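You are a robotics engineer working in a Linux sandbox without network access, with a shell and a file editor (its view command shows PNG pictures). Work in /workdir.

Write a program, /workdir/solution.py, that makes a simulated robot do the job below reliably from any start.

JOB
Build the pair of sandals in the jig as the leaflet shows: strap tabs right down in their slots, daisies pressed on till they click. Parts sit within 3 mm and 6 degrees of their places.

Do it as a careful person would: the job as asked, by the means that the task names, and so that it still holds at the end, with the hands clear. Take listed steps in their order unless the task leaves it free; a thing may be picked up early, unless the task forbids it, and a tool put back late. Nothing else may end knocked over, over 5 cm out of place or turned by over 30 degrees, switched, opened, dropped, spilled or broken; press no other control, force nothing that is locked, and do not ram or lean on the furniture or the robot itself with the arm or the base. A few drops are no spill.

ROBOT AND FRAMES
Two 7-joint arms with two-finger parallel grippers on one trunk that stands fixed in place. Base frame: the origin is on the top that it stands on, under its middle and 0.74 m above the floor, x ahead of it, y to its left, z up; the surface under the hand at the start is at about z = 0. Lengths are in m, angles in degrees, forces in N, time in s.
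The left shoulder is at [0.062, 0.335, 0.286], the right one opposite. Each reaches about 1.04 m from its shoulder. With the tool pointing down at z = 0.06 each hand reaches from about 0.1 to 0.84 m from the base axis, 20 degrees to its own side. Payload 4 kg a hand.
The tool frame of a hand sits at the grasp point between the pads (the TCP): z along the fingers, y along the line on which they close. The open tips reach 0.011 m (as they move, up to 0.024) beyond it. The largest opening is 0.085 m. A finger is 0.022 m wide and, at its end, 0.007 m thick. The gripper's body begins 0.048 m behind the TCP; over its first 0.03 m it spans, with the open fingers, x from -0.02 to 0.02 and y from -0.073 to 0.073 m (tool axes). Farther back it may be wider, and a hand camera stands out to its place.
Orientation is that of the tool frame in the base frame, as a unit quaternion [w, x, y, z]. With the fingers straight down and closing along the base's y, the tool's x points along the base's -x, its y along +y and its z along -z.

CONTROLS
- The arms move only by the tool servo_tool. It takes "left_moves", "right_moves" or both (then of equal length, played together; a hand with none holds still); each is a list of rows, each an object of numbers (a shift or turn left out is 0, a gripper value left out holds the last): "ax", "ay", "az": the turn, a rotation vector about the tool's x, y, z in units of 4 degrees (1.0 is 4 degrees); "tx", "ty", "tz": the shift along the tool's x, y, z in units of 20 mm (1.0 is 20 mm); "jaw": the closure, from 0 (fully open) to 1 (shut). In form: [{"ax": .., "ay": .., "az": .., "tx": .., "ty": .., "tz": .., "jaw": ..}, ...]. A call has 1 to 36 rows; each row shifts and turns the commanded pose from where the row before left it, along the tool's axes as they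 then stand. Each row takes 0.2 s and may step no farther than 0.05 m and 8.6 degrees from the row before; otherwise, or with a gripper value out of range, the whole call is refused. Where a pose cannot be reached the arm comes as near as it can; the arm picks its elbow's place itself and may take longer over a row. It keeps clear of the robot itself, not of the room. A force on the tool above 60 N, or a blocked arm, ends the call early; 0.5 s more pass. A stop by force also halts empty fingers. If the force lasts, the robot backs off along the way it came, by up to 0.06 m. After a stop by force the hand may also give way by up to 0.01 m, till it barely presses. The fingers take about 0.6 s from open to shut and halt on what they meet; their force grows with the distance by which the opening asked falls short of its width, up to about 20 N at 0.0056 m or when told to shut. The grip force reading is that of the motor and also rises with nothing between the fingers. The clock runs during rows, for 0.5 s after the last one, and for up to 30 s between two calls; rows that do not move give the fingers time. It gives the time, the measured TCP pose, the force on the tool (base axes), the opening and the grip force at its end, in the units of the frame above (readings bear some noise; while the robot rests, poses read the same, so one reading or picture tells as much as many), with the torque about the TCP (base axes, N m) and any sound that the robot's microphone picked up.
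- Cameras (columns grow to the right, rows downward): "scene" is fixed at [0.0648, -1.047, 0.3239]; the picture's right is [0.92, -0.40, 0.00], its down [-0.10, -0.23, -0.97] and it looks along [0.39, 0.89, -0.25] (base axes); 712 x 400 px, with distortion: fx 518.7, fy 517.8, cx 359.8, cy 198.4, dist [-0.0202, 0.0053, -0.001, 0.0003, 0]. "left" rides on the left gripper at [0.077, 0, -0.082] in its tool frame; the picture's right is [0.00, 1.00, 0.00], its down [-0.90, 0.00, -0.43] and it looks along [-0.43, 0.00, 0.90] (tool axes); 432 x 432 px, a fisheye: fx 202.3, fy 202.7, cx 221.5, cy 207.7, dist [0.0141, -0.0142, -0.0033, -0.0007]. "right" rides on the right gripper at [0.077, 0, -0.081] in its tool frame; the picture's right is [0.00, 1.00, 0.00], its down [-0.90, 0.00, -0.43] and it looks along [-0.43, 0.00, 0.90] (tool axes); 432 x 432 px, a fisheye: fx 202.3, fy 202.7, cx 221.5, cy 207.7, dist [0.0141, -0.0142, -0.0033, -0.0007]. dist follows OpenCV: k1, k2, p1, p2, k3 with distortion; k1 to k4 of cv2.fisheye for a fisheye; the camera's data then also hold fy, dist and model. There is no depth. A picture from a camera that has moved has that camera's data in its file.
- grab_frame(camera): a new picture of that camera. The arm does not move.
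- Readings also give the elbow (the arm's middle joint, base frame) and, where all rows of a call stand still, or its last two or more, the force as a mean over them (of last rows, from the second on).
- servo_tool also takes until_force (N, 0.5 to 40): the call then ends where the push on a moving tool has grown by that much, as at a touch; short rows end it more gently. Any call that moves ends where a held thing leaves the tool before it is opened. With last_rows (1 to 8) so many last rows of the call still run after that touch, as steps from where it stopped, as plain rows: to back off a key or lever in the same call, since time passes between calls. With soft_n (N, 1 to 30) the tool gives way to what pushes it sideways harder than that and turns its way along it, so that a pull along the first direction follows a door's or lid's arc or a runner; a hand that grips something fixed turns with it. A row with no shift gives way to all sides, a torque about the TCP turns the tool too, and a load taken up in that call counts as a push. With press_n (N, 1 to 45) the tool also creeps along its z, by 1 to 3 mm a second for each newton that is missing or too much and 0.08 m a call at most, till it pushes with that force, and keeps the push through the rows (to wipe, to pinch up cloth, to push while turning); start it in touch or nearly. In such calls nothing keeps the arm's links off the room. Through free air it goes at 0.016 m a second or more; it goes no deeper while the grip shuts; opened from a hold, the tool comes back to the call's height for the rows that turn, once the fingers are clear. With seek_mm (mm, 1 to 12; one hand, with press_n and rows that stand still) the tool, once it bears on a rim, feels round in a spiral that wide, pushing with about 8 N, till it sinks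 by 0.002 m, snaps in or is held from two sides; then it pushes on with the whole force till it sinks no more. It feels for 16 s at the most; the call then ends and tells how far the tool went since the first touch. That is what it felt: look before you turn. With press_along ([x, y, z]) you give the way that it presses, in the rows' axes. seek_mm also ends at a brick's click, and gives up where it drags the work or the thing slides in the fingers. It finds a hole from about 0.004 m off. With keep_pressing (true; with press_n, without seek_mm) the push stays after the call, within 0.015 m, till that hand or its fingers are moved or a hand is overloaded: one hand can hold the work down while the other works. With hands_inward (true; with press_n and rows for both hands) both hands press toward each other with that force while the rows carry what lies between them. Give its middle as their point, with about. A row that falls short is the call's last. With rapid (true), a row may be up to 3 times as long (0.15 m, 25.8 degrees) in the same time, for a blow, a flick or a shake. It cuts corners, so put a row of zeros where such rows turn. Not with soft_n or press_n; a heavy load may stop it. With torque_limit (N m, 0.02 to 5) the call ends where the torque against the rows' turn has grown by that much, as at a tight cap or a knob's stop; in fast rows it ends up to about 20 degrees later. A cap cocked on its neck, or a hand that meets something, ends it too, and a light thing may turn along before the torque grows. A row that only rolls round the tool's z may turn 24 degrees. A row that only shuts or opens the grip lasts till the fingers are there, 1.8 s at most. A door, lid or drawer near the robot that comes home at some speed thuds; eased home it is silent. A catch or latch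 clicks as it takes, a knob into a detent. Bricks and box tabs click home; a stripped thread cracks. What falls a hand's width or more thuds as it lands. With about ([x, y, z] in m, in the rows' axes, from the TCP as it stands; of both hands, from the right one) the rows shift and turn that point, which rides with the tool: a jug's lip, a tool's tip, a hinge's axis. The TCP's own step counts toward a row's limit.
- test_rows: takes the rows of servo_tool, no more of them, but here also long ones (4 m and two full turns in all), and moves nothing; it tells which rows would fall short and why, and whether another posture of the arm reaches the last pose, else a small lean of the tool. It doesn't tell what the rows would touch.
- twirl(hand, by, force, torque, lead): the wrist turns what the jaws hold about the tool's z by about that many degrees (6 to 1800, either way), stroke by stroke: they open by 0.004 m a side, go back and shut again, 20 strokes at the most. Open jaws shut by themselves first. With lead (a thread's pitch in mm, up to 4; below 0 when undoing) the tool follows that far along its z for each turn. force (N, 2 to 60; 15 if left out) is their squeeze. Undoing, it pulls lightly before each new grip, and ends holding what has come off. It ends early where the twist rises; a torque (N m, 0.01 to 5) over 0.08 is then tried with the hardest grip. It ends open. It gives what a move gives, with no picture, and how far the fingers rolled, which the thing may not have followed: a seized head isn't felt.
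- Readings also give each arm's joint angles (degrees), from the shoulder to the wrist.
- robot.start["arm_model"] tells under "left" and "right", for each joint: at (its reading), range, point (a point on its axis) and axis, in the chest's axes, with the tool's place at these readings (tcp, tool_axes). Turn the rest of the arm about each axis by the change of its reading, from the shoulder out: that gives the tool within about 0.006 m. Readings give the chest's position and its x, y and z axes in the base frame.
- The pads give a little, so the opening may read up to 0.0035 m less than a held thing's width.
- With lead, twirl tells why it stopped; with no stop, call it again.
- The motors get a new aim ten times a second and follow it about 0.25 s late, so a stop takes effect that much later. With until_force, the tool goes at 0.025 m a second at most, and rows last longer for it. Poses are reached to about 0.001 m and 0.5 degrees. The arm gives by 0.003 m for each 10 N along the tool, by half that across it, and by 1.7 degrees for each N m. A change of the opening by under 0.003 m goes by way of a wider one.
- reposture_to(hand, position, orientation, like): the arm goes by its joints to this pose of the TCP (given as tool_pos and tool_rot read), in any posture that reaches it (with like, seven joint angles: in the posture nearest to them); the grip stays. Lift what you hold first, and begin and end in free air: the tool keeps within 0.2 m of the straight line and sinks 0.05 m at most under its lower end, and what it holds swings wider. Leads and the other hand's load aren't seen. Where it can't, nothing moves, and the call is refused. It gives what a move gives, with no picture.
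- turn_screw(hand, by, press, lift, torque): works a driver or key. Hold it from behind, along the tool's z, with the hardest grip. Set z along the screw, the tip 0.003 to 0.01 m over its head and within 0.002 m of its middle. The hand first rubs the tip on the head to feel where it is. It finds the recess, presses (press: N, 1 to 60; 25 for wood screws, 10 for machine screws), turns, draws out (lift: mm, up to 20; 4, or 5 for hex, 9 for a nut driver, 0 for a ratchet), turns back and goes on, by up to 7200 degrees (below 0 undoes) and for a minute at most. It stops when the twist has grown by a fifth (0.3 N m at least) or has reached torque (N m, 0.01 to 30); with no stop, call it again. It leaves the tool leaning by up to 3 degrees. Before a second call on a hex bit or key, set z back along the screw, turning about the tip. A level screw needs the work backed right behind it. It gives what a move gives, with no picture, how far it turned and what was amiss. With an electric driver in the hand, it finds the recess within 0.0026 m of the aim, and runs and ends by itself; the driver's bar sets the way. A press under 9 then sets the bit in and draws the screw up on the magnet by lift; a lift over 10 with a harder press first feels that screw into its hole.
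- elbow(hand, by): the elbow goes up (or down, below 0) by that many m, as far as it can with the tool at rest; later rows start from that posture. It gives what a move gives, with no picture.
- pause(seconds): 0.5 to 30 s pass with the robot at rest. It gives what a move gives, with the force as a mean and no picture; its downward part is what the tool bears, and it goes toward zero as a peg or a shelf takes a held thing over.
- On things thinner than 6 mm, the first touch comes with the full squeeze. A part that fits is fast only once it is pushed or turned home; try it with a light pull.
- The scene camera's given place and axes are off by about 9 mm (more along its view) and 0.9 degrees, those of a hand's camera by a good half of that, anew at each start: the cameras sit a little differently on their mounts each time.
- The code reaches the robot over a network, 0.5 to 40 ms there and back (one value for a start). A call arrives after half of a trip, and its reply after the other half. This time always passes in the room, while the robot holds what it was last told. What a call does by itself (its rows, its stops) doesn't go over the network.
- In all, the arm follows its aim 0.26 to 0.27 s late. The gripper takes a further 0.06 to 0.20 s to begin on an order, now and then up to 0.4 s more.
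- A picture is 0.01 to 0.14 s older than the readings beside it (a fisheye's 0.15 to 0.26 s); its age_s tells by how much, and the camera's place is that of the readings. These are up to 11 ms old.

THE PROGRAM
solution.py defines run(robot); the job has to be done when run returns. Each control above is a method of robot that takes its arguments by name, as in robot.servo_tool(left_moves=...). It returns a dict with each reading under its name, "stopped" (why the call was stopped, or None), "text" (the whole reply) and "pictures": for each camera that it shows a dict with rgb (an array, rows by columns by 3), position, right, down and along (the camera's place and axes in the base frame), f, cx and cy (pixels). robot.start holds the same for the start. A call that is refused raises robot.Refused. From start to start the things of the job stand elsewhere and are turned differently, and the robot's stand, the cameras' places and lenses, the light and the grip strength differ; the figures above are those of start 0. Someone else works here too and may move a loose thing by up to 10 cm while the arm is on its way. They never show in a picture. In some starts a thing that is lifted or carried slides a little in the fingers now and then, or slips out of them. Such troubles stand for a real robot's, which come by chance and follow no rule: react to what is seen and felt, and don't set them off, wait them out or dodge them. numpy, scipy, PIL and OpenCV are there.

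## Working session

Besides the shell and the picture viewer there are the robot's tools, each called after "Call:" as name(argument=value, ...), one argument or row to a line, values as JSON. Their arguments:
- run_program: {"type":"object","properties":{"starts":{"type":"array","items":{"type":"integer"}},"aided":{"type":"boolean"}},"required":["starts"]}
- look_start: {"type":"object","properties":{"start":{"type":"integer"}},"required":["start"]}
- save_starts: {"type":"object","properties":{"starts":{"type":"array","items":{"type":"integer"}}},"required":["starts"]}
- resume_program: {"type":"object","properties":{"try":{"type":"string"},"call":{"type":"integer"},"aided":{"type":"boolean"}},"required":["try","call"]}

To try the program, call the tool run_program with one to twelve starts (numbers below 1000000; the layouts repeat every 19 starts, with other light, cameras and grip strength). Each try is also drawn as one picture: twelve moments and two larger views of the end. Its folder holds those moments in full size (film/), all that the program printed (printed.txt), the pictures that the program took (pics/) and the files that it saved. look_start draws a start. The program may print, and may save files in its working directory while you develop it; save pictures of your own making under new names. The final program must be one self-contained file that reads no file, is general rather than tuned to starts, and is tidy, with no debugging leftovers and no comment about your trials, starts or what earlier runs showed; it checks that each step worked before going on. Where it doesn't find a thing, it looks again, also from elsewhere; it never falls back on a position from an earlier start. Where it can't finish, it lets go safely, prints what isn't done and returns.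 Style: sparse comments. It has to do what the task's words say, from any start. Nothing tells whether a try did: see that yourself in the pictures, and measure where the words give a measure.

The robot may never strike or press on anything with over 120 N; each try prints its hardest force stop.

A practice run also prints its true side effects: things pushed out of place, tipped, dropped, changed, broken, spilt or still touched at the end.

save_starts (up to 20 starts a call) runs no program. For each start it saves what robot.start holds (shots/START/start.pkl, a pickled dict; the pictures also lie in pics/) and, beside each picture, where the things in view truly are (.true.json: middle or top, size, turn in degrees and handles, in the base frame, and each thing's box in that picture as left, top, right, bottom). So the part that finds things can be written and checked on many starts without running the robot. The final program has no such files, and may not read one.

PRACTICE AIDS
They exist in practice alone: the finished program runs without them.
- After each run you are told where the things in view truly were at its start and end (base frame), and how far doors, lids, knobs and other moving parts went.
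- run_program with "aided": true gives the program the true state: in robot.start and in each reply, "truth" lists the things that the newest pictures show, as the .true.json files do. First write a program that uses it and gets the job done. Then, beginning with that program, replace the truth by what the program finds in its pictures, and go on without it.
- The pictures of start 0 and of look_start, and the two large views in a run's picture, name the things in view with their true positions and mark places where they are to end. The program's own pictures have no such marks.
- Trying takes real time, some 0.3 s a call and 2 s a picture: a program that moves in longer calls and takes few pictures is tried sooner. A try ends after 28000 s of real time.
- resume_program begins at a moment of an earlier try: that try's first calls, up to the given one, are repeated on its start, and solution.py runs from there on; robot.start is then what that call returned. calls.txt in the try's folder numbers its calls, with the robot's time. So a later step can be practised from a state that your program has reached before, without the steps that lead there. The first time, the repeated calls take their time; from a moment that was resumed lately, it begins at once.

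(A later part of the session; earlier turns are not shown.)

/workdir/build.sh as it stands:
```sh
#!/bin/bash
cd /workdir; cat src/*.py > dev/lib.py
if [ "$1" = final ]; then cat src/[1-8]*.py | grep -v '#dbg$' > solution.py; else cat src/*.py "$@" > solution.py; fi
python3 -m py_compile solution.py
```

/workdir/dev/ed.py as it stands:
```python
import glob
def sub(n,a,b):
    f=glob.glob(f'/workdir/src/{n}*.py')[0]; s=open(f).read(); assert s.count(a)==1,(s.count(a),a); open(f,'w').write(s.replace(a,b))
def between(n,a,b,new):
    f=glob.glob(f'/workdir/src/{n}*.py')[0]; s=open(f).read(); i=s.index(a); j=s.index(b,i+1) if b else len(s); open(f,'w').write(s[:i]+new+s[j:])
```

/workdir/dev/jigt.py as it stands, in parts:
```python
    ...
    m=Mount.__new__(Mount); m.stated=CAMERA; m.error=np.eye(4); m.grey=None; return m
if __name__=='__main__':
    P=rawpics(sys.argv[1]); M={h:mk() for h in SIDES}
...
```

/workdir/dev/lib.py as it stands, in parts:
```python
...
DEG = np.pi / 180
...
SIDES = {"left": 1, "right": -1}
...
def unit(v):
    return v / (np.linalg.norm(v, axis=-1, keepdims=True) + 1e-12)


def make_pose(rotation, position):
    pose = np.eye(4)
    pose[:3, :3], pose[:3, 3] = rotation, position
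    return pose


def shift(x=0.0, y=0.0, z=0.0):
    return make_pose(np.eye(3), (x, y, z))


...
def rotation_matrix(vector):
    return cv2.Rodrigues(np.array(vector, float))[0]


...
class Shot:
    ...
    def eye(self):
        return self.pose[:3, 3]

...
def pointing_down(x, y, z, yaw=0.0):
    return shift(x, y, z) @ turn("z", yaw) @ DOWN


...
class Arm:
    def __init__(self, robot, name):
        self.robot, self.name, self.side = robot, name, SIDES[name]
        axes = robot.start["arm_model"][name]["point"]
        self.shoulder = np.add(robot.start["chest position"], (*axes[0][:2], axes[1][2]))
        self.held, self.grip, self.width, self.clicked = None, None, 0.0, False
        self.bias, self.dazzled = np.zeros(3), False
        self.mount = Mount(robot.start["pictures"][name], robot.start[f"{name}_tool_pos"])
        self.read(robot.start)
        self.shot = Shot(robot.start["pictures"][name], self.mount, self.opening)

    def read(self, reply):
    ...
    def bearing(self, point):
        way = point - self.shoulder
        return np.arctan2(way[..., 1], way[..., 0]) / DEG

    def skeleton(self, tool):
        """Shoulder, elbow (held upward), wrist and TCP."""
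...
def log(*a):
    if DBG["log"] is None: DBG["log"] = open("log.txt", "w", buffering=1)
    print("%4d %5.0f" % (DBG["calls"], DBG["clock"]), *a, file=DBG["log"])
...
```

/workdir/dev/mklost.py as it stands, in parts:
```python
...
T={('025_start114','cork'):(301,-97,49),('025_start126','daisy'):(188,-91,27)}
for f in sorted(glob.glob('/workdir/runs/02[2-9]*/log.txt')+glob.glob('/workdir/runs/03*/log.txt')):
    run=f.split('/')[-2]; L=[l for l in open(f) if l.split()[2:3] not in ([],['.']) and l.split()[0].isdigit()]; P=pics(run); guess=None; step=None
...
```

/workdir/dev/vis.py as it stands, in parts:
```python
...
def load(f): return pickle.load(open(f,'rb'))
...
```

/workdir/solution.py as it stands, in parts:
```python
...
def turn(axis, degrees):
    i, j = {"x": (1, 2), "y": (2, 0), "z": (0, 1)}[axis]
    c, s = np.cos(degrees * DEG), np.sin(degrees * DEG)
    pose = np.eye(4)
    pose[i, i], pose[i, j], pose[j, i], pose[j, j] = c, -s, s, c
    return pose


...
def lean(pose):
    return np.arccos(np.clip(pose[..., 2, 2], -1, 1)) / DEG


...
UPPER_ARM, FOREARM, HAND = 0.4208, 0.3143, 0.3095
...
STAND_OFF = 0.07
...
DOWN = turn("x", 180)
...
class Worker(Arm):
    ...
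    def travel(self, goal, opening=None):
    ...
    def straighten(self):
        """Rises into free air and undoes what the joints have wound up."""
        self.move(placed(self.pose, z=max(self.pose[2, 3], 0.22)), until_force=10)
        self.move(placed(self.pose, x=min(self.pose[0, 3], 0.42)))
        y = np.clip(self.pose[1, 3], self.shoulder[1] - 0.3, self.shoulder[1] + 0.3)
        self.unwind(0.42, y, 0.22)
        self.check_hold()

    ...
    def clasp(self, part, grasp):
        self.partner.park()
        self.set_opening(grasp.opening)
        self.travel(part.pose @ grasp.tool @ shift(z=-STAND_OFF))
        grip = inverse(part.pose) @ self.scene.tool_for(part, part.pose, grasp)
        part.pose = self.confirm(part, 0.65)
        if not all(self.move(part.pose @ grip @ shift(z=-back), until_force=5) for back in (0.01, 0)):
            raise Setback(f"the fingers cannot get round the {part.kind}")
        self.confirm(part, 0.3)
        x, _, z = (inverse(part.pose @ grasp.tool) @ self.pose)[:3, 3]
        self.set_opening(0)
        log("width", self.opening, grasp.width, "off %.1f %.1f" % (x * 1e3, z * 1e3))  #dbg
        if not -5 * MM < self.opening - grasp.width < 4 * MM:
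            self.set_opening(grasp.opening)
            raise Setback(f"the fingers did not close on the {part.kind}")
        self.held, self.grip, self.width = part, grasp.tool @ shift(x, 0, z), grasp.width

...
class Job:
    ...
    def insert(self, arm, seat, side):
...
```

```bash
cd /workdir && awk '$1>=350 && $1<=361' runs/036_start190/log.txt | cut -c1-170; awk '$1>=393 && $1<=412' runs/036_start190/log.txt | cut -c1-170; grep -H -B1 "UNWIND" runs/02[2-9]*/log.txt runs/03*/log.txt | grep -v "^--" | python3 -c "
import sys,re
L=sys.stdin.read().split('\n'); n=0
for a,b in zip(L,L[1:]):
    m=re.search(r'runs/(\S+)/log.txt: *(\d+).*UNWIND +err (\S+) (\S+)',b)
    if m and int(m[2])>20:
        n+=1; J=re.search(r'J (\[.*?\])',a)
        if float(m[3])>5 or float(m[4])>3: print('REFUSED',m[1],m[2],J and J[1])
        elif J and int(J[1][1:-1].split()[5])<0: print('ok',m[1],m[2],J[1])
print(n)
"; python3 -c "
import pickle; s=pickle.load(open('shots/0/start.pkl','rb')); print(s['arm_model']['left'])"
```

```text
 351   484    . right 15  err 2.6 0.2 [ 427.8 -519.1  201. ] F [ 0.6 -0.3  0.3] J [ -7  22  27 103 -12  58  12] w 85.1 
 353   488    . left 13  err 1.5 0.3 [542.7 150.6 101.3] F [0.  0.2 0.6] J [  37   42   28   89  -23   54 -102] w 85.2 
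 356   492    . left 18  err 0.8 0.2 [483.5 106.5 110. ] F [-0.4 -0.5  0.4] J [  86   52   45  108   28   36 -117] w 85.2 
 357   492 locate instep strap [540.9 153.0 0.2] yaw -15.1 lean 0.7 d [   0.    -0.8    1.3    1.6    1.  -177.5] q 0.77
 357   492 plan l1/31(0.7) l0/30(1.9) 19
 358   495    . left 2  err 1.0 0.0 [484.1 106.1 108.9] F [-0.1  0.6  0.1] J [  86   52   45  108   28   36 -117] w 70.1 
 360   498    . left 11  err 1.4 0.2 [494.  164.9 108.6] F [ 0.3  0.3 -0.2] J [ 65  36  58 132  74 -27 -87] w 70.1 
 361   498 hover instep strap [541.2 152.9 0.2] yaw -14.2 lean 1.2 d [ 0.4 -0.2 -0.  -0.1 -0.5  0.9] q 0.66
 393   560    . left UNWIND  err 0.3 0.2 [419.8 154.6 220.1] F [-0.3 -0.2 -0.3] J [ 24  18  -2 102   1  60   0] w 85.2 
 394   561    . left 2  err 0.2 0.0 [419.8 154.4 220. ] F [ 0.2 -0.5  0.4] J [ 24  18  -2 102   1  60   0] w 85.2 
 396   564    . left 11  err 0.7 0.2 [387.9 199.1 109.6] F [-0.2  0.3  0.1] J [ 30  23  11 120  -7  37 -48] w 85.2 
 397   564 locate instep strap [429.3 153.2 9.2] yaw -11.0 lean 0.9 d [-1.9  0.8 -8.1 -0.5 -0.6  3.8] q 0.83
 397   564 plan l1/1(0.3) l0/0(0.3) 2
 398   566    . left 2  err 0.1 0.0 [387.1 199.3 109.4] F [-1.5  0.6 -0.2] J [ 30  23  11 120  -7  37 -48] w 70.5 
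 400   568    . left 9  err 0.8 0.1 [427.4 153.5 127.2] F [ 0.3  0.1 -0.7] J [ 26  26   1 110   0  43 -15] w 70.5 
 401   568 hover instep strap [428.5 153.3 9.2] yaw -11.3 lean 0.8 d [-0.7  0.2  0.  -0.1  0.1 -0.2] q 0.84
 402   572    . left 4 {'until_force': 5} err 0.7 0.3 [427.1 153.7  67.6] F [-0.3 -0.4 -0.4] J [ 26  33   1 114   0  33 -15] w 70.5 
 403   573    . left 3 {'until_force': 5} err 0.9 0.5 [427.1 153.2  57.2] F [ 0.4 -1.  -0.3] J [ 26  34   0 113   0  32 -14] w 70.5 
 404   573 last instep strap [428.3 153.3 9.4] yaw -11.6 lean 0.5 d [-0.3 -0.   0.2  0.2  0.3 -0.4] q 0.84
 405   575    . left 2  err 0.1 0.0 [427.1 153.3  57.1] F [-0.2 -0.2 -0.1] J [ 26  34   0 113   0  32 -14] w 52.9 
 405   575 width 0.0529 0.05221342614461812 off -0.7 0.6
 406   577    . left 5  err 1.3 0.1 [428.2 152.7  82.5] F [ 0.6 -0.6  0. ] J [ 26  31   0 112   0  36 -14] w 52.9 
 407   577 grip [-0.3 -0.1 -0.5  0.7 -0.1 -0.1] q 0.83
 409   580    . left 12  err 1.0 0.3 [275.1 -48.6 122.7] F [-0.3  0.5  0.6] J [ 60  30   0 104   0  45 -60] w 52.9 
 410   580 grip [ 0.1 -0.1  0.1  0.2  0.1 -0.1] q 0.77
 410   580 base footbed [287.5 -53.4 45.2] yaw 0.1 lean 0.0 d [-0.3 -0.3 -0.  -0.  -0.   0.2] q 0.88
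 412   581    . left 3  err 0.2 0.4 [275.1 -48.3 113.8] F [ 0.3 -0.6  0.1] J [ 60  30   0 106  -1  43 -60] w 52.9 
ok 022_start84 350 [-24  57 -81 136 -31 -13  94]
REFUSED 022_start91 372 [135  34  93 125 -19  36 -35]
ok 025_start117 757 [ 102   40   16  101 -117  -60   48]
ok 025_start128 673 [ -72   36  -70  100 -144  -71  145]
ok 026_start142 613 [ -71   64  -86  100 -161  -74   84]
ok 026_start146 481 [  -7   53   94  108  130 -113 -176]
ok 026_start151 551 [  75    9   -7  127 -131  -50   63]
REFUSED 028_start153 442 [   0   49  -64   83 -162  -87  115]
ok 028_start153 456 [   1   51  -63   77 -160  -91  117]
ok 029_start154 451 [  23   37   81  103  142  -74 -139]
REFUSED 029_start155 741 [  95   54   79  129   15   33 -101]
ok 029_start155 856 [ 36  13  52 145  32 -28 -30]
ok 029_start156 359 [ -76   64  -82   93 -162  -82   94]
ok 029_start156 709 [ 88  62  92 106 161 -67 -75]
ok 029_start162 378 [  73   31   44   89  158  -69 -130]
ok 029_start162 493 [-33  27  -3 130 120 -68 -23]
ok 029_start162 810 [  21   34   76  102  145  -72 -143]
REFUSED 029_start162 822 [  77   26   52  100  158  -65 -124]
REFUSED 029_start162 829 [  83   29   79  110  149  -68 -151]
REFUSED 029_start162 842 [  86   31   82  109  148  -69 -151]
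REFUSED 029_start162 849 [  85   31   82  110  147  -69 -150]
ok 029_start162 862 [  85   30   82  110  148  -68 -149]
ok 030_start167 358 [-88  39 -86 144  -8  -1  63]
ok 030_start169 440 [ 19  25   2 112 126 -62 -50]
REFUSED 030_start170 433 [  -1   49  -62   84 -163  -88  120]
ok 030_start170 447 [  -1   50  -62   80 -160  -90  120]
ok 031_start167 360 [-88  40 -86 144  -9  -1  64]
ok 036_start188 522 [ 21  26   3 110 127 -64 -51]
REFUSED 036_start190 370 [ 110   26  100  133  125  -30 -137]
REFUSED 036_start190 374 [ 110   26  101  133  125  -30 -137]
REFUSED 036_start190 379 [ 117   28  113  128  132  -39 -143]
REFUSED 036_start190 383 [ 117   28  113  128  132  -39 -143]
ok 036_start190 393 [ -19   34  -69  101 -146  -69  146]
REFUSED 036_start193 452 [ 97  47  92 129  -7  34 -67]
REFUSED 036_start208 368 [ 55  28  89 126 119 -75 -52]
408
{'at': [25.97, 23.26, -26.51, 89.91, 10.82, 69.38, 125.55], 'range': [[-175.0, 175.0], [-126.0, 126.0], [-175.0, 175.0], [2.0, 145.0], [-175.0, 175.0], [-117.0, 117.0], [-175.0, 175.0]], 'point': [[0.06, 0.33, -0.1283], [0.0624, 0.3348, 0.0], [0.1398, 0.3042, 0.1933], [0.2097, 0.2638, 0.3877], [0.3183, 0.1011, 0.3155], [0.3758, 0.0203, 0.2782], [0.3756, 0.0201, 0.1107]], 'axis': [[0.0, 0.0, -1.0], [0.4379, 0.899, 0.0], [0.3551, -0.1729, 0.9187], [0.7605, 0.625, -0.1763], [0.5442, -0.7615, -0.352], [0.8135, 0.5816, -0.0005], [-0.0003, -0.0005, -1.0]], 'slides': [False, False, False, False, False, False, False], 'tcp': [0.3756, 0.0201, -0.0313], 'tool_axes': [[-1.0, -0.0002, 0.0003], [-0.0002, 1.0, -0.0005], [-0.0003, -0.0005, -1.0]]}
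```

```bash
cd /workdir && cat > dev/unw.py <<'E'
from tv import *
import re
S0=load('/workdir/shots/0/start.pkl')
def fk(h,J):
    m=S0['arm_model'][h]; T=np.eye(4)
    for p,a,d in zip(m['point'],m['axis'],np.subtract(J,m['at'])):
        T=T@shift(*p)@make_pose(rotation_matrix(unit(np.array(a))*d*DEG),0)@shift(*-np.array(p))
    return shift(*S0['chest position'])@T@make_pose(np.transpose(m['tool_axes']),m['tcp'])
class R: start=S0
A={h:Arm(R,h) for h in SIDES}
def like(h,x,y,z):
    self=A[h]; bearing=self.bearing(np.array([x,y,z])); tool=pointing_down(x,y,z,bearing)
    upper,fore=np.arccos(unit(np.diff(self.skeleton(tool),axis=0))[:2,2])/DEG
    return np.array([-self.side*bearing,upper,0,fore-upper,0,180-fore,0])
def swing(h,J,K):
    P=np.array([fk(h,j)[:3,3] for j in np.linspace(J,K,21)]); d=P[-1]-P[0]
    t=np.clip((P-P[0])@d/max(d@d,1e-9),0,1)
    return np.array([np.linalg.norm(P-P[0]-t[:,None]*d,axis=1).max(),np.linalg.norm(P-np.linspace(P[0],P[-1],21),axis=1).max(),min(P[0,2],P[-1,2])-P[:,2].min(),*P[P[:,0].argmax()]])
def cases():
    for f in sorted(glob.glob('/workdir/runs/02[2-9]*/log.txt')+glob.glob('/workdir/runs/03*/log.txt')):
        L=[l for l in open(f) if ' J [' in l]
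        for a,b in zip(L,L[1:]):
            m=re.search(r' *(\d+).* (left|right) UNWIND +err (\S+) (\S+)',b)
            if m and int(m[1])>20:
                J=np.array(re.search(r'J \[(.*?)\]',a)[1].split(),float); h=m[2]
                y=np.clip(fk(h,J)[1,3],A[h].shoulder[1]-.3,A[h].shoulder[1]+.3)
                yield f.split('/')[-2],int(m[1]),h,J,y,float(m[3])>5 or float(m[4])>3
if __name__=='__main__':
    out=[(swing(h,J,like(h,.42,y,.22)),r,n,h,J,ref) for r,n,h,J,y,ref in cases()]
    out.sort(key=lambda o:-o[0][0])
    for i,o in enumerate(out):
        if i<36 or o[-1]: print(*o[:4],o[4].astype(int),'REF' if o[5] else '')
    print(np.sort([o[0][3] for o in out if not o[5]])[-20:])
E
cd dev; python3 unw.py
```

```text
[ 0.35  0.36  0.04  0.53 -0.82  0.25] 026_start146 481 right [  -7   53   94  108  130 -113 -176] 
[ 0.35  0.36  0.04  0.69 -0.09  0.3 ] 028_start153 456 left [   1   51  -63   77 -160  -91  117] 
[0.34 0.36 0.04 0.69 0.06 0.29] 030_start170 447 right [  -1   50  -62   80 -160  -90  120] 
[ 0.33  0.36  0.05  0.67 -0.1   0.28] 028_start153 442 left [   0   49  -64   83 -162  -87  115] REF
[ 0.33  0.33  0.    0.67 -0.09  0.37] 029_start162 378 left [  73   31   44   89  158  -69 -130] 
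[0.33 0.36 0.05 0.67 0.07 0.27] 030_start170 433 right [  -1   49  -62   84 -163  -88  120] REF
[0.31 0.32 0.1  0.73 0.45 0.24] 029_start156 359 left [ -76   64  -82   93 -162  -82   94] 
[ 0.31  0.31  0.    0.64 -0.68  0.31] 029_start154 451 right [  23   37   81  103  142  -74 -139] 
[ 0.31  0.31  0.    0.65 -0.67  0.32] 029_start162 810 right [  21   34   76  102  145  -72 -143] 
[ 0.3   0.31  0.    0.7  -0.55  0.33] 025_start128 673 right [ -72   36  -70  100 -144  -71  145] 
[0.3  0.3  0.   0.65 0.02 0.32] 036_start190 393 left [ -19   34  -69  101 -146  -69  146] 
[0.3  0.32 0.   0.66 0.02 0.35] 029_start162 822 right [  77   26   52  100  158  -65 -124] REF
[0.29 0.3  0.1  0.71 0.33 0.21] 026_start142 613 left [ -71   64  -86  100 -161  -74   84] 
[ 0.28  0.3   0.    0.68 -0.11  0.32] 029_start162 842 right [  86   31   82  109  148  -69 -151] REF
[ 0.28  0.3   0.    0.68 -0.13  0.32] 029_start162 862 right [  85   30   82  110  148  -68 -149] 
[ 0.28  0.3   0.    0.68 -0.13  0.32] 029_start162 829 right [  83   29   79  110  149  -68 -151] REF
[ 0.28  0.3   0.    0.68 -0.12  0.32] 029_start162 849 right [  85   31   82  110  147  -69 -150] REF
[0.28 0.28 0.   0.42 0.05 0.22] 026_start151 551 left [  75    9   -7  127 -131  -50   63] 
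[0.28 0.28 0.09 0.7  0.22 0.21] 029_start156 709 left [ 88  62  92 106 161 -67 -75] 
[0.28 0.28 0.   0.66 0.36 0.28] 036_start208 368 left [ 55  28  89 126 119 -75 -52] REF
[0.26 0.29 0.   0.67 0.01 0.29] 036_start188 522 left [ 21  26   3 110 127 -64 -51] 
[0.26 0.29 0.   0.66 0.02 0.29] 030_start169 440 left [ 19  25   2 112 126 -62 -50] 
[0.25 0.27 0.02 0.62 0.38 0.22] 029_start162 493 left [-33  27  -3 130 120 -68 -23] 
[0.21 0.22 0.01 0.62 0.2  0.31] 036_start190 379 left [ 117   28  113  128  132  -39 -143] REF
[0.21 0.22 0.01 0.62 0.2  0.31] 036_start190 383 left [ 117   28  113  128  132  -39 -143] REF
[0.2  0.2  0.01 0.6  0.22 0.27] 036_start190 374 left [ 110   26  101  133  125  -30 -137] REF
[0.19 0.2  0.01 0.6  0.21 0.27] 036_start190 370 left [ 110   26  100  133  125  -30 -137] REF
[ 0.19  0.26  0.01  0.42 -0.03  0.22] 025_start117 757 right [ 102   40   16  101 -117  -60   48] 
[0.18 0.18 0.16 0.42 0.13 0.22] 029_start163 428 left [-63  73 -95 133  52  24  27] 
[0.17 0.18 0.16 0.42 0.16 0.22] 026_start142 639 left [-68  75 -95 133  45  26  36] 
[0.17 0.17 0.16 0.42 0.11 0.2 ] 026_start142 723 left [-56  69 -90 129  46  20  31] 
[0.17 0.18 0.16 0.42 0.11 0.22] 022_start84 410 left [ -53   84 -100  123   42   44   45] 
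[ 0.16  0.17  0.15  0.42 -0.35  0.22] 031_start167 413 right [ -99   86 -105  128   44   49   40] 
[0.15 0.15 0.13 0.42 0.28 0.22] 025_start117 928 left [-82  79 -94 119  27  48  65] 
[0.15 0.15 0.14 0.42 0.17 0.22] 025_start128 814 left [-71  67 -87 132  18  23  65] 
[0.15 0.15 0.13 0.42 0.03 0.22] 029_start162 749 left [ -14   78 -100   98   50   59   40] 
[ 0.11  0.11  0.1   0.42 -0.33  0.22] 029_start155 741 right [  95   54   79  129   15   33 -101] REF
[ 0.1   0.1   0.09  0.42 -0.32  0.22] 036_start193 452 right [ 97  47  92 129  -7  34 -67] REF
[0.06 0.06 0.06 0.42 0.05 0.22] 022_start91 372 left [135  34  93 125 -19  36 -35] REF
[0.44 0.44 0.45 0.45 0.51 0.53 0.62 0.64 0.65 0.65 0.66 0.67 0.67 0.68 0.69 0.69 0.7  0.7  0.71 0.73]
```

```bash
cd /workdir && sed -n 367,372p runs/036_start190/calls.txt; cat > /tmp/probe.py <<'E'


def run(robot):
    class R: start = dict(robot.start, pictures=None)
    arm = Arm.__new__(Arm); arm.robot, arm.name, arm.side = robot, "left", 1
    arm.shoulder = np.array([0.06, 0.33, 0.286]); arm.bias = np.zeros(3); arm.read(robot.start)
    print(arm.joints)
    for x, y, z, twist in TRIALS:
        self = arm
        bearing = self.bearing(np.array([x, y, z]))
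        tool = pointing_down(x, y, z, bearing + twist)
        upper, fore = np.arccos(unit(np.diff(self.skeleton(tool), axis=0))[:2, 2]) / DEG
        like = np.array([-self.side * bearing, upper, 0, fore - upper, 0, 180 - fore, -self.side * twist])
        orientation = np.roll(Rotation.from_matrix(tool[:3, :3]).as_quat(), 1)
        try:
            self.read(robot.reposture_to(hand="left", position=tool[:3, 3].tolist(), orientation=orientation.tolist(), like=like.tolist()))
            print("OK", x, y, z, twist, self.joints, like.round()); break
        except robot.Refused as e:
            print(x, y, z, twist, str(e)[:230 if (x, y, z, twist) == TRIALS[0] else 20])
TRIALS = [(0.42, 0.155, 0.22, t) for t in (0, 0, 30, -30, 60, -60)] + [(0.42, 0.155, 0.3, 0), (0.42, 0.33, 0.22, 0), (0.42, 0.33, 0.3, 0), (0.42, 0.5, 0.22, 0)]
E
cat src/[1-6]*.py | grep -v '#dbg$' > solution.py; cat /tmp/probe.py >> solution.py
```

```text
367 505.6 s grab_frame
368 512.5 s servo_tool
369 514.1 s servo_tool
370 515.1 s servo_tool
371 516.6 s servo_tool
372 517.8 s servo_tool
```

Call:
resume_program(
  try="036_start190",
  call=369,
)

```text
start 190: the program ran to its end; ended at 514 s after 10 calls; force stops 0; side effects: sandal instep l is still touched; picture: runs/037_start190/film.png
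truly, at the start (base frame, m): sandal jig middle [0.286, -0.11, 0.019], turned -90.0 degrees; left rubber sole middle [0.28, 0.228, 0.023], turned 98.0 degrees; left cork platform middle [0.294, 0.074, 0.017], turned -90.0 degrees; left footbed middle [0.28, 0.338, 0.014], turned -91.0 degrees; toe strap middle [0.521, 0.297, 0.026], turned 75.0 degrees; instep strap middle [0.541, 0.153, 0.031], turned 75.0 degrees; right rubber sole middle [0.294, -0.294, 0.023], turned -90.0 degrees; right cork platform middle [0.303, -0.553, 0.017], turned -99.0 degrees; right footbed middle [0.223, -0.402, 0.014], turned -89.0 degrees; toe strap middle [0.455, -0.378, 0.035], turned 142.0 degrees; instep strap middle [0.525, -0.489, 0.01], turned 110.0 degrees; daisy middle [0.456, 0.169, 0.014], turned 64.0 degrees; daisy middle [0.447, -0.056, 0.014], turned -49.0 degrees; sandal leaflet middle [0.594, -0.11, 0.133], turned -90.0 degrees; sandal board middle [0.324, -0.11, 0.013], turned -90.0 degrees
truly, at the end (base frame, m): sandal jig middle [0.286, -0.11, 0.019], turned -90.0 degrees; left rubber sole middle [0.289, -0.054, 0.035], turned -90.0 degrees; left cork platform middle [0.288, -0.054, 0.037], turned -90.0 degrees; left footbed middle [0.288, -0.054, 0.05], turned -90.0 degrees; toe strap middle [0.328, -0.053, 0.066], turned 90.0 degrees; instep strap middle [0.432, 0.152, 0.204], turned 75.0 degrees; right rubber sole middle [0.29, -0.166, 0.035], turned -90.0 degrees; right cork platform middle [0.29, -0.166, 0.037], turned -90.0 degrees; right footbed middle [0.29, -0.166, 0.05], turned -90.0 degrees; toe strap middle [0.33, -0.167, 0.066], turned 90.0 degrees; instep strap middle [0.525, -0.489, 0.01], turned 110.0 degrees; daisy middle [0.456, 0.169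, 0.014], turned 64.0 degrees; daisy middle [0.447, -0.056, 0.014], turned -49.0 degrees; sandal leaflet middle [0.594, -0.11, 0.133], turned -90.0 degrees; sandal board middle [0.324, -0.11, 0.013], turned -90.0 degrees
[ 109.5   25.6  100.5  132.9  124.7  -29.6 -137. ]
0.42 0.155 0.22 0 it found no way there; nothing moved
0.42 0.155 0.22 0 it found no way there; nothing moved
0.42 0.155 0.22 30 it found no way ther
0.42 0.155 0.22 -30 it found no way ther
0.42 0.155 0.22 60 it found no way ther
0.42 0.155 0.22 -60 it found no way ther
0.42 0.155 0.3 0 it found no way ther
0.42 0.33 0.22 0 it found no way ther
0.42 0.33 0.3 0 it found no way ther
0.42 0.5 0.22 0 it found no way ther
```

```bash
cd /workdir && python3 - <<'E'
s=open('/tmp/probe.py').read()
s=s.replace("    print(arm.joints)\n","    print(arm.joints, robot.start['left_elbow'])\n    arm.read(robot.elbow(hand='left', by=0.3)); print(arm.joints, arm.reply['left_elbow'], arm.reply['clock'], arm.reply['text'].split('\\n')[-1])\n")
open('/tmp/probe2.py','w').write(s)
E
cat src/[1-6]*.py | grep -v '#dbg$' > solution.py; cat /tmp/probe2.py >> solution.py
```

```text
(no output)
```

Call:
resume_program(
  try="036_start190",
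  call=369,
)

```text
start 190: the program ran to its end; ended at 516 s after 11 calls; force stops 0; side effects: sandal instep l is still touched; picture: runs/038_start190/film.png
truly, at the start (base frame, m): sandal jig middle [0.286, -0.11, 0.019], turned -90.0 degrees; left rubber sole middle [0.28, 0.228, 0.023], turned 98.0 degrees; left cork platform middle [0.294, 0.074, 0.017], turned -90.0 degrees; left footbed middle [0.28, 0.338, 0.014], turned -91.0 degrees; toe strap middle [0.521, 0.297, 0.026], turned 75.0 degrees; instep strap middle [0.541, 0.153, 0.031], turned 75.0 degrees; right rubber sole middle [0.294, -0.294, 0.023], turned -90.0 degrees; right cork platform middle [0.303, -0.553, 0.017], turned -99.0 degrees; right footbed middle [0.223, -0.402, 0.014], turned -89.0 degrees; toe strap middle [0.455, -0.378, 0.035], turned 142.0 degrees; instep strap middle [0.525, -0.489, 0.01], turned 110.0 degrees; daisy middle [0.456, 0.169, 0.014], turned 64.0 degrees; daisy middle [0.447, -0.056, 0.014], turned -49.0 degrees; sandal leaflet middle [0.594, -0.11, 0.133], turned -90.0 degrees; sandal board middle [0.324, -0.11, 0.013], turned -90.0 degrees
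truly, at the end (base frame, m): sandal jig middle [0.286, -0.11, 0.019], turned -90.0 degrees; left rubber sole middle [0.289, -0.054, 0.035], turned -90.0 degrees; left cork platform middle [0.288, -0.054, 0.037], turned -90.0 degrees; left footbed middle [0.288, -0.054, 0.05], turned -90.0 degrees; toe strap middle [0.328, -0.053, 0.066], turned 90.0 degrees; instep strap middle [0.432, 0.152, 0.204], turned 75.0 degrees; right rubber sole middle [0.29, -0.166, 0.035], turned -90.0 degrees; right cork platform middle [0.29, -0.166, 0.037], turned -90.0 degrees; right footbed middle [0.29, -0.166, 0.05], turned -90.0 degrees; toe strap middle [0.33, -0.167, 0.066], turned 90.0 degrees; instep strap middle [0.525, -0.489, 0.01], turned 110.0 degrees; daisy middle [0.456, 0.169, 0.014], turned 64.0 degrees; daisy middle [0.447, -0.056, 0.014], turned -49.0 degrees; sandal leaflet middle [0.594, -0.11, 0.133], turned -90.0 degrees; sandal board middle [0.324, -0.11, 0.013], turned -90.0 degrees
[ 109.5   25.6  100.5  132.9  124.7  -29.6 -137. ] [0.0089, 0.1473, 0.6641]
[ 111.2   15.3   93.   133.   146.6  -19.4 -159.4] [0.029, 0.2181, 0.6888] 515.8 chest axes: [[1.0, 0.0, 0.0], [0.0, 1.0, 0.0], [0.0, 0.0, 1.0]]
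0.42 0.155 0.22 0 it found no way there; nothing moved
0.42 0.155 0.22 0 it found no way there; nothing moved
0.42 0.155 0.22 30 it found no way ther
0.42 0.155 0.22 -30 it found no way ther
0.42 0.155 0.22 60 it found no way ther
0.42 0.155 0.22 -60 it found no way ther
0.42 0.155 0.3 0 it found no way ther
0.42 0.33 0.22 0 it found no way ther
0.42 0.33 0.3 0 it found no way ther
0.42 0.5 0.22 0 it found no way ther
```

```bash
cd /workdir && cat > /tmp/u2.py <<'E'
import sys; sys.path.insert(0,'/workdir/dev')
from unw import *
for r,n,h,J,y,ref in cases():
    if ref:
        K=like(h,.42,y,.22); print(r,n,h,J.astype(int),*[swing(h,J,K-[0,0,0,0,0,t,0])[[0,2,3,5]] for t in (25,45)])
E
python3 /tmp/u2.py; python3 - <<'E'
s=open('/tmp/probe.py').read()
s=s.replace("bearing + twist)","bearing)").replace("180 - fore, -self.side * twist])","180 - fore - twist, 0])\n        tool = tool @ shift(z=-HAND) @ turn('y', twist) @ shift(z=HAND); print(tool[:3, 3])")
s=s[:s.index('TRIALS = ')]+"TRIALS = [(0.42, 0.155, 0.22, t) for t in (15, 25, 35, 45)]\n"
open('/tmp/probe2.py','w').write(s)
E
cat src/[1-6]*.py | grep -v '#dbg$' > solution.py; cat /tmp/probe2.py >> solution.py
```

```text
022_start91 372 left [135  34  93 125 -19  36 -35] [0.06 0.05 0.52 0.25] [0.08 0.03 0.59 0.31]
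028_start153 442 left [   0   49  -64   83 -162  -87  115] [0.21 0.05 0.69 0.3 ] [0.15 0.05 0.71 0.33]
029_start155 741 right [  95   54   79  129   15   33 -101] [0.12 0.11 0.55 0.25] [0.13 0.11 0.64 0.31]
029_start162 822 right [  77   26   52  100  158  -65 -124] [0.19 0.   0.65 0.35] [0.13 0.   0.64 0.37]
029_start162 829 right [  83   29   79  110  149  -68 -151] [0.16 0.   0.68 0.33] [0.1  0.   0.68 0.35]
029_start162 842 right [  86   31   82  109  148  -69 -151] [0.17 0.   0.68 0.33] [0.1  0.   0.68 0.35]
029_start162 849 right [  85   31   82  110  147  -69 -150] [0.16 0.   0.68 0.33] [0.09 0.   0.68 0.35]
030_start170 433 right [  -1   49  -62   84 -163  -88  120] [0.21 0.05 0.69 0.29] [0.15 0.05 0.71 0.32]
036_start190 370 left [ 110   26  100  133  125  -30 -137] [0.1  0.   0.61 0.27] [0.04 0.   0.63 0.29]
036_start190 374 left [ 110   26  101  133  125  -30 -137] [0.1  0.   0.61 0.27] [0.05 0.   0.63 0.29]
036_start190 379 left [ 117   28  113  128  132  -39 -143] [0.12 0.   0.63 0.29] [0.05 0.   0.64 0.31]
036_start190 383 left [ 117   28  113  128  132  -39 -143] [0.12 0.   0.63 0.29] [0.05 0.   0.64 0.31]
036_start193 452 right [ 97  47  92 129  -7  34 -67] [0.1  0.09 0.55 0.25] [0.11 0.08 0.64 0.31]
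036_start208 368 left [ 55  28  89 126 119 -75 -52] [0.18 0.   0.68 0.3 ] [0.11 0.   0.7  0.33]
```

Call:
resume_program(
  try="036_start190",
  call=369,
)

```text
start 190: the program ran to its end; ended at 514 s after 4 calls; force stops 0; side effects: sandal instep l is still touched; picture: runs/039_start190/film.png
truly, at the start (base frame, m): sandal jig middle [0.286, -0.11, 0.019], turned -90.0 degrees; left rubber sole middle [0.28, 0.228, 0.023], turned 98.0 degrees; left cork platform middle [0.294, 0.074, 0.017], turned -90.0 degrees; left footbed middle [0.28, 0.338, 0.014], turned -91.0 degrees; toe strap middle [0.521, 0.297, 0.026], turned 75.0 degrees; instep strap middle [0.541, 0.153, 0.031], turned 75.0 degrees; right rubber sole middle [0.294, -0.294, 0.023], turned -90.0 degrees; right cork platform middle [0.303, -0.553, 0.017], turned -99.0 degrees; right footbed middle [0.223, -0.402, 0.014], turned -89.0 degrees; toe strap middle [0.455, -0.378, 0.035], turned 142.0 degrees; instep strap middle [0.525, -0.489, 0.01], turned 110.0 degrees; daisy middle [0.456, 0.169, 0.014], turned 64.0 degrees; daisy middle [0.447, -0.056, 0.014], turned -49.0 degrees; sandal leaflet middle [0.594, -0.11, 0.133], turned -90.0 degrees; sandal board middle [0.324, -0.11, 0.013], turned -90.0 degrees
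truly, at the end (base frame, m): sandal jig middle [0.286, -0.11, 0.019], turned -90.0 degrees; left rubber sole middle [0.289, -0.054, 0.035], turned -90.0 degrees; left cork platform middle [0.288, -0.054, 0.037], turned -90.0 degrees; left footbed middle [0.288, -0.054, 0.05], turned -90.0 degrees; toe strap middle [0.328, -0.053, 0.066], turned 90.0 degrees; instep strap middle [0.432, 0.152, 0.204], turned 75.0 degrees; right rubber sole middle [0.29, -0.166, 0.035], turned -90.0 degrees; right cork platform middle [0.29, -0.166, 0.037], turned -90.0 degrees; right footbed middle [0.29, -0.166, 0.05], turned -90.0 degrees; toe strap middle [0.33, -0.167, 0.066], turned 90.0 degrees; instep strap middle [0.525, -0.489, 0.01], turned 110.0 degrees; daisy middle [0.456, 0.169, 0.014], turned 64.0 degrees; daisy middle [0.447, -0.056, 0.014], turned -49.0 degrees; sandal leaflet middle [0.594, -0.11, 0.133], turned -90.0 degrees; sandal board middle [0.324, -0.11, 0.013], turned -90.0 degrees
[ 109.5   25.6  100.5  132.9  124.7  -29.6 -137. ]
[0.49204341 0.1199789  0.23054596]
0.42 0.155 0.22 15 it found no way there; nothing moved
[0.53763763 0.09781504 0.24899774]
0.42 0.155 0.22 25 it found no way ther
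[0.5796575  0.07738872 0.27597244]
0.42 0.155 0.22 35 it found no way ther
[0.61682625 0.05932057 0.31065045]
0.42 0.155 0.22 45 it found no way ther
```

```bash
cd /workdir && cat > /tmp/probe3.py <<'E'

MODEL = {'at': [25.97, 23.26, -26.51, 89.91, 10.82, 69.38, 125.55], 'point': [[0.06, 0.33, -0.1283], [0.0624, 0.3348, 0.0], [0.1398, 0.3042, 0.1933], [0.2097, 0.2638, 0.3877], [0.3183, 0.1011, 0.3155], [0.3758, 0.0203, 0.2782], [0.3756, 0.0201, 0.1107]], 'axis': [[0.0, 0.0, -1.0], [0.4379, 0.899, 0.0], [0.3551, -0.1729, 0.9187], [0.7605, 0.625, -0.1763], [0.5442, -0.7615, -0.352], [0.8135, 0.5816, -0.0005], [-0.0003, -0.0005, -1.0]], 'tcp': [0.3756, 0.0201, -0.0313], 'tool_axes': [[-1.0, -0.0002, 0.0003], [-0.0002, 1.0, -0.0005], [-0.0003, -0.0005, -1.0]]}
def fk(J):
    m=MODEL; T=np.eye(4)
    for p,a,d in zip(m['point'],m['axis'],np.subtract(J,m['at'])):
        T=T@shift(*p)@make_pose(rotation_matrix(unit(np.array(a))*d*DEG),0)@shift(*-np.array(p))
    return shift(0,0,.2858)@T@make_pose(np.transpose(m['tool_axes']),m['tcp'])
def run(robot):
    self = Arm.__new__(Arm); self.robot, self.name, self.side = robot, "left", 1
    self.bias = np.zeros(3); self.read(robot.start)
    J = self.joints; K = np.array([26, 18, 0, 102, 0, 60, 0])
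    for t in (0.03, 0.25, 0.5, 0.75, 1):
        like = J + t * (K - J); tool = fk(like)
        try:
            self.read(robot.reposture_to(hand="left", position=tool[:3, 3].tolist(), orientation=np.roll(Rotation.from_matrix(tool[:3, :3]).as_quat(), 1).tolist(), like=like.tolist()))
            print("OK", t, self.joints, like.round(), self.reply["clock"])
        except robot.Refused as e:
            print(t, str(e)[:60])
E
cat src/[1-6]*.py | grep -v '#dbg$' > solution.py; cat /tmp/probe3.py >> solution.py
```

```text
(no output)
```

Call:
resume_program(
  try="036_start190",
  call=369,
)

```text
start 190: the program ran to its end; ended at 517 s after 5 calls; force stops 0; side effects: sandal instep l is still touched; picture: runs/040_start190/film.png
truly, at the start (base frame, m): sandal jig middle [0.286, -0.11, 0.019], turned -90.0 degrees; left rubber sole middle [0.28, 0.228, 0.023], turned 98.0 degrees; left cork platform middle [0.294, 0.074, 0.017], turned -90.0 degrees; left footbed middle [0.28, 0.338, 0.014], turned -91.0 degrees; toe strap middle [0.521, 0.297, 0.026], turned 75.0 degrees; instep strap middle [0.541, 0.153, 0.031], turned 75.0 degrees; right rubber sole middle [0.294, -0.294, 0.023], turned -90.0 degrees; right cork platform middle [0.303, -0.553, 0.017], turned -99.0 degrees; right footbed middle [0.223, -0.402, 0.014], turned -89.0 degrees; toe strap middle [0.455, -0.378, 0.035], turned 142.0 degrees; instep strap middle [0.525, -0.489, 0.01], turned 110.0 degrees; daisy middle [0.456, 0.169, 0.014], turned 64.0 degrees; daisy middle [0.447, -0.056, 0.014], turned -49.0 degrees; sandal leaflet middle [0.594, -0.11, 0.133], turned -90.0 degrees; sandal board middle [0.324, -0.11, 0.013], turned -90.0 degrees
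truly, at the end (base frame, m): sandal jig middle [0.286, -0.11, 0.019], turned -90.0 degrees; left rubber sole middle [0.289, -0.054, 0.035], turned -90.0 degrees; left cork platform middle [0.288, -0.054, 0.037], turned -90.0 degrees; left footbed middle [0.288, -0.054, 0.05], turned -90.0 degrees; toe strap middle [0.328, -0.053, 0.066], turned 90.0 degrees; instep strap middle [0.569, 0.153, 0.258], turned 75.0 degrees; right rubber sole middle [0.29, -0.166, 0.035], turned -90.0 degrees; right cork platform middle [0.29, -0.166, 0.037], turned -90.0 degrees; right footbed middle [0.29, -0.166, 0.05], turned -90.0 degrees; toe strap middle [0.33, -0.167, 0.066], turned 90.0 degrees; instep strap middle [0.525, -0.489, 0.01], turned 110.0 degrees; daisy middle [0.456, 0.169, 0.014], turned 64.0 degrees; daisy middle [0.447, -0.056, 0.014], turned -49.0 degrees; sandal leaflet middle [0.594, -0.11, 0.133], turned -90.0 degrees; sandal board middle [0.324, -0.11, 0.013], turned -90.0 degrees
OK 0.03 [ 107.    25.5   97.6  131.9  120.9  -27.1 -132.8] [ 107.   25.   97.  132.  121.  -27. -133.] 515.1
OK 0.25 [  88.    23.    74.   125.1   94.5   -6.1 -103.4] [  89.   24.   75.  125.   94.   -7. -103.] 517.3
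0.5 it found no way there; nothing moved
0.75 it found no way there; nothing moved
1 it found no way there; nothing moved
```

```bash
cd /workdir && python3 - <<'E'
import glob,re
n=0;held=[0,0];free=[0,0]
for f in sorted(glob.glob('runs/02[89]*/log.txt')+glob.glob('runs/03[06]*/log.txt')):
    L=open(f).read().split('\n'); J=None; prevJ=None; lastun=-99
    for i,l in enumerate(L):
        m=re.search(r' J \[(.*?)\] w (\S+)',l)
        if m: prevJ,J=J,[int(v) for v in m[1].split()]
        u=re.search(r'(\d+) +\d+ .*UNWIND +err (\S+) (\S+)',l)
        if u:
            ref=float(u[2])>5 or float(u[3])>3; lastun=i
            if ref: print('   refused',f[5:17],u[1],'w',m[2])
        if ' hover ' in l:
            n+=1
            if abs(J[2])>45: print(f[5:17],l.split()[0],l.split()[3],prevJ,J,'just unwound' if i-lastun<4 else '','-> unwind' if any('UNWIND' in x for x in L[i:i+13]) else '')
print(n)
E
```

```text
028_start126 349 toe [53, 40, -10, 84, 8, 57, -6] [-9, 68, -64, 105, 22, 30, 73]  -> unwind
028_start152 451 instep [44, 24, -8, 118, 5, 38, 13] [106, 33, 54, 141, -11, 2, -50]  
028_start152 527 daisy [28, 35, -24, 102, 19, 46, 3] [6, 46, -48, 96, 39, 57, 86]  
028_start153 405 instep [19, 22, 24, 127, -17, 33, -3] [-94, 77, -59, 135, 13, 14, 104]  -> unwind
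   refused 028_start153 442 w 53.1
028_start161 405 instep [38, 28, -9, 111, 6, 41, 14] [-60, 81, -62, 130, 32, 8, 75]  -> unwind
028_start161 425 instep [52, 27, 31, 107, -17, 51, -101] [-49, 57, -58, 134, 5, 4, 85]  
028_start164 589 toe [34, 18, 11, 119, -5, 42, -53] [-36, 41, -55, 134, 29, 10, 41]  
029_start154 455 toe [-26, 18, 3, 101, -1, 60, 1] [-6, 55, -53, 130, 18, -6, 57] just unwound 
029_start155 220 cork [-42, 15, 3, 134, -51, 31, 112] [42, 42, 82, 132, -55, 55, -65]  -> unwind
029_start155 711 instep [-50, 33, -27, 116, -19, 33, 100] [95, 67, 75, 134, -41, 26, -57]  -> unwind
029_start155 733 instep [-20, 22, -29, 117, 15, 45, 102] [95, 72, 57, 125, 1, 30, -115]  -> unwind
   refused 029_start155 741 w 52.7
029_start156 224 footbed [0, 25, 50, 128, -31, 39, 18] [8, 29, 49, 126, -38, 44, 7]  
029_start156 665 daisy [52, 14, 4, 126, 23, 18, -39] [-42, 56, -65, 118, 32, 28, 47]  -> unwind
029_start156 750 daisy [20, 20, 3, 112, -1, 48, -13] [-35, 42, -49, 126, -6, 22, 84]  
029_start159 540 instep [87, 49, 53, 136, -26, -17, -39] [72, 40, 49, 117, -21, 16, -32]  
029_start159 797 daisy [-49, 19, -35, 128, -25, 27, 83] [-96, 80, -47, 138, -21, 14, 145]  
029_start159 826 daisy [21, 16, 34, 135, -16, 33, 69] [17, 28, 46, 125, -32, 40, 36]  
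029_start160 567 instep [-20, 22, 10, 102, -4, 57, 4] [-12, 62, -58, 110, 8, 29, 86]  -> unwind
029_start160 599 instep [-5, 22, 30, 103, -12, 59, 12] [-6, 56, -50, 109, -8, 31, 102]  
029_start162 741 daisy [64, 22, -5, 118, 28, 18, -41] [-21, 91, -90, 102, 60, 54, 49]  -> unwind
   refused 029_start162 822 w 28.3
   refused 029_start162 829 w 28.3
   refused 029_start162 842 w 28.3
   refused 029_start162 849 w 28.3
030_start157 167 cork [-35, 26, 41, 124, -28, 39, 12] [-15, 43, 60, 110, -45, 62, -68]  -> unwind
030_start157 486 daisy [9, 35, -26, 103, 20, 46, 3] [-13, 46, -50, 97, 41, 57, 89]  
030_start167 167 cork [-2, 16, 46, 140, -22, 31, -23] [9, 27, 50, 129, -36, 42, -54]  
030_start167 317 toe [31, 27, 16, 122, -14, 8, 2] [35, 42, 55, 109, -62, 51, -88]  
030_start170 356 instep [25, 28, 5, 118, 14, 10, -24] [-46, 52, -59, 106, 32, 30, 44]  -> unwind
   refused 030_start170 433 w 52.5
036_start190 361 instep [86, 52, 45, 108, 28, 36, -117] [65, 36, 58, 132, 74, -27, -87]  -> unwind
   refused 036_start190 370 w 53.3
   refused 036_start190 374 w 53.3
   refused 036_start190 379 w 53.3
   refused 036_start190 383 w 53.3
036_start190 464 instep [36, 25, -17, 118, 11, 39, 7] [108, 35, 55, 142, -2, 0, -61]  
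036_start193 262 footbed [22, 19, 29, 133, 2, 41, 42] [-14, 31, 53, 133, -42, 56, 4]  
036_start193 443 instep [-62, 28, -38, 132, -19, 12, 76] [92, 60, 67, 134, -22, 22, -78]  -> unwind
   refused 036_start193 452 w 52.7
036_start195 169 cork [-34, 26, 41, 123, -26, 40, 10] [-15, 43, 60, 112, -45, 62, -67]  -> unwind
036_start199 438 instep [-2, 24, 35, 102, -16, 59, 16] [4, 52, -48, 134, -5, -28, 58]  
036_start208 206 footbed [7, 13, 24, 140, -11, 29, 62] [21, 37, 68, 127, -49, 54, -64]  -> unwind
036_start208 359 instep [72, 52, 41, 104, 30, 39, -118] [29, 53, 67, 107, 100, -81, -44]  -> unwind
   refused 036_start208 368 w 52.8
479
```

```bash
cd /workdir && python3 - <<'E'
import sys; sys.path.insert(0,'dev')
from ed import *
sub('60','''        self.travel(part.pose @ grasp.tool @ shift(z=-STAND_OFF))
''','''        hover = part.pose @ grasp.tool @ shift(z=-STAND_OFF)
        # A loaded arm cannot always unwind, so a leaning grasp begins from a plain posture.
        if abs(self.joints[2]) > 35 and lean(hover @ DOWN) > 20:
            self.straighten()
        self.travel(hover)
''')
E
./build.sh final && python3 dev/lint.py; md5sum solution.py; cp solution.py dev/final_C.py
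```

```text
long find_edges 33
long install 36
undefined refusal 1140
undefined setback 2120
undefined setback 2122
undefined trouble 2162
undefined setback 2118
e40df17f162afe80a029a66138899dc4  solution.py
```

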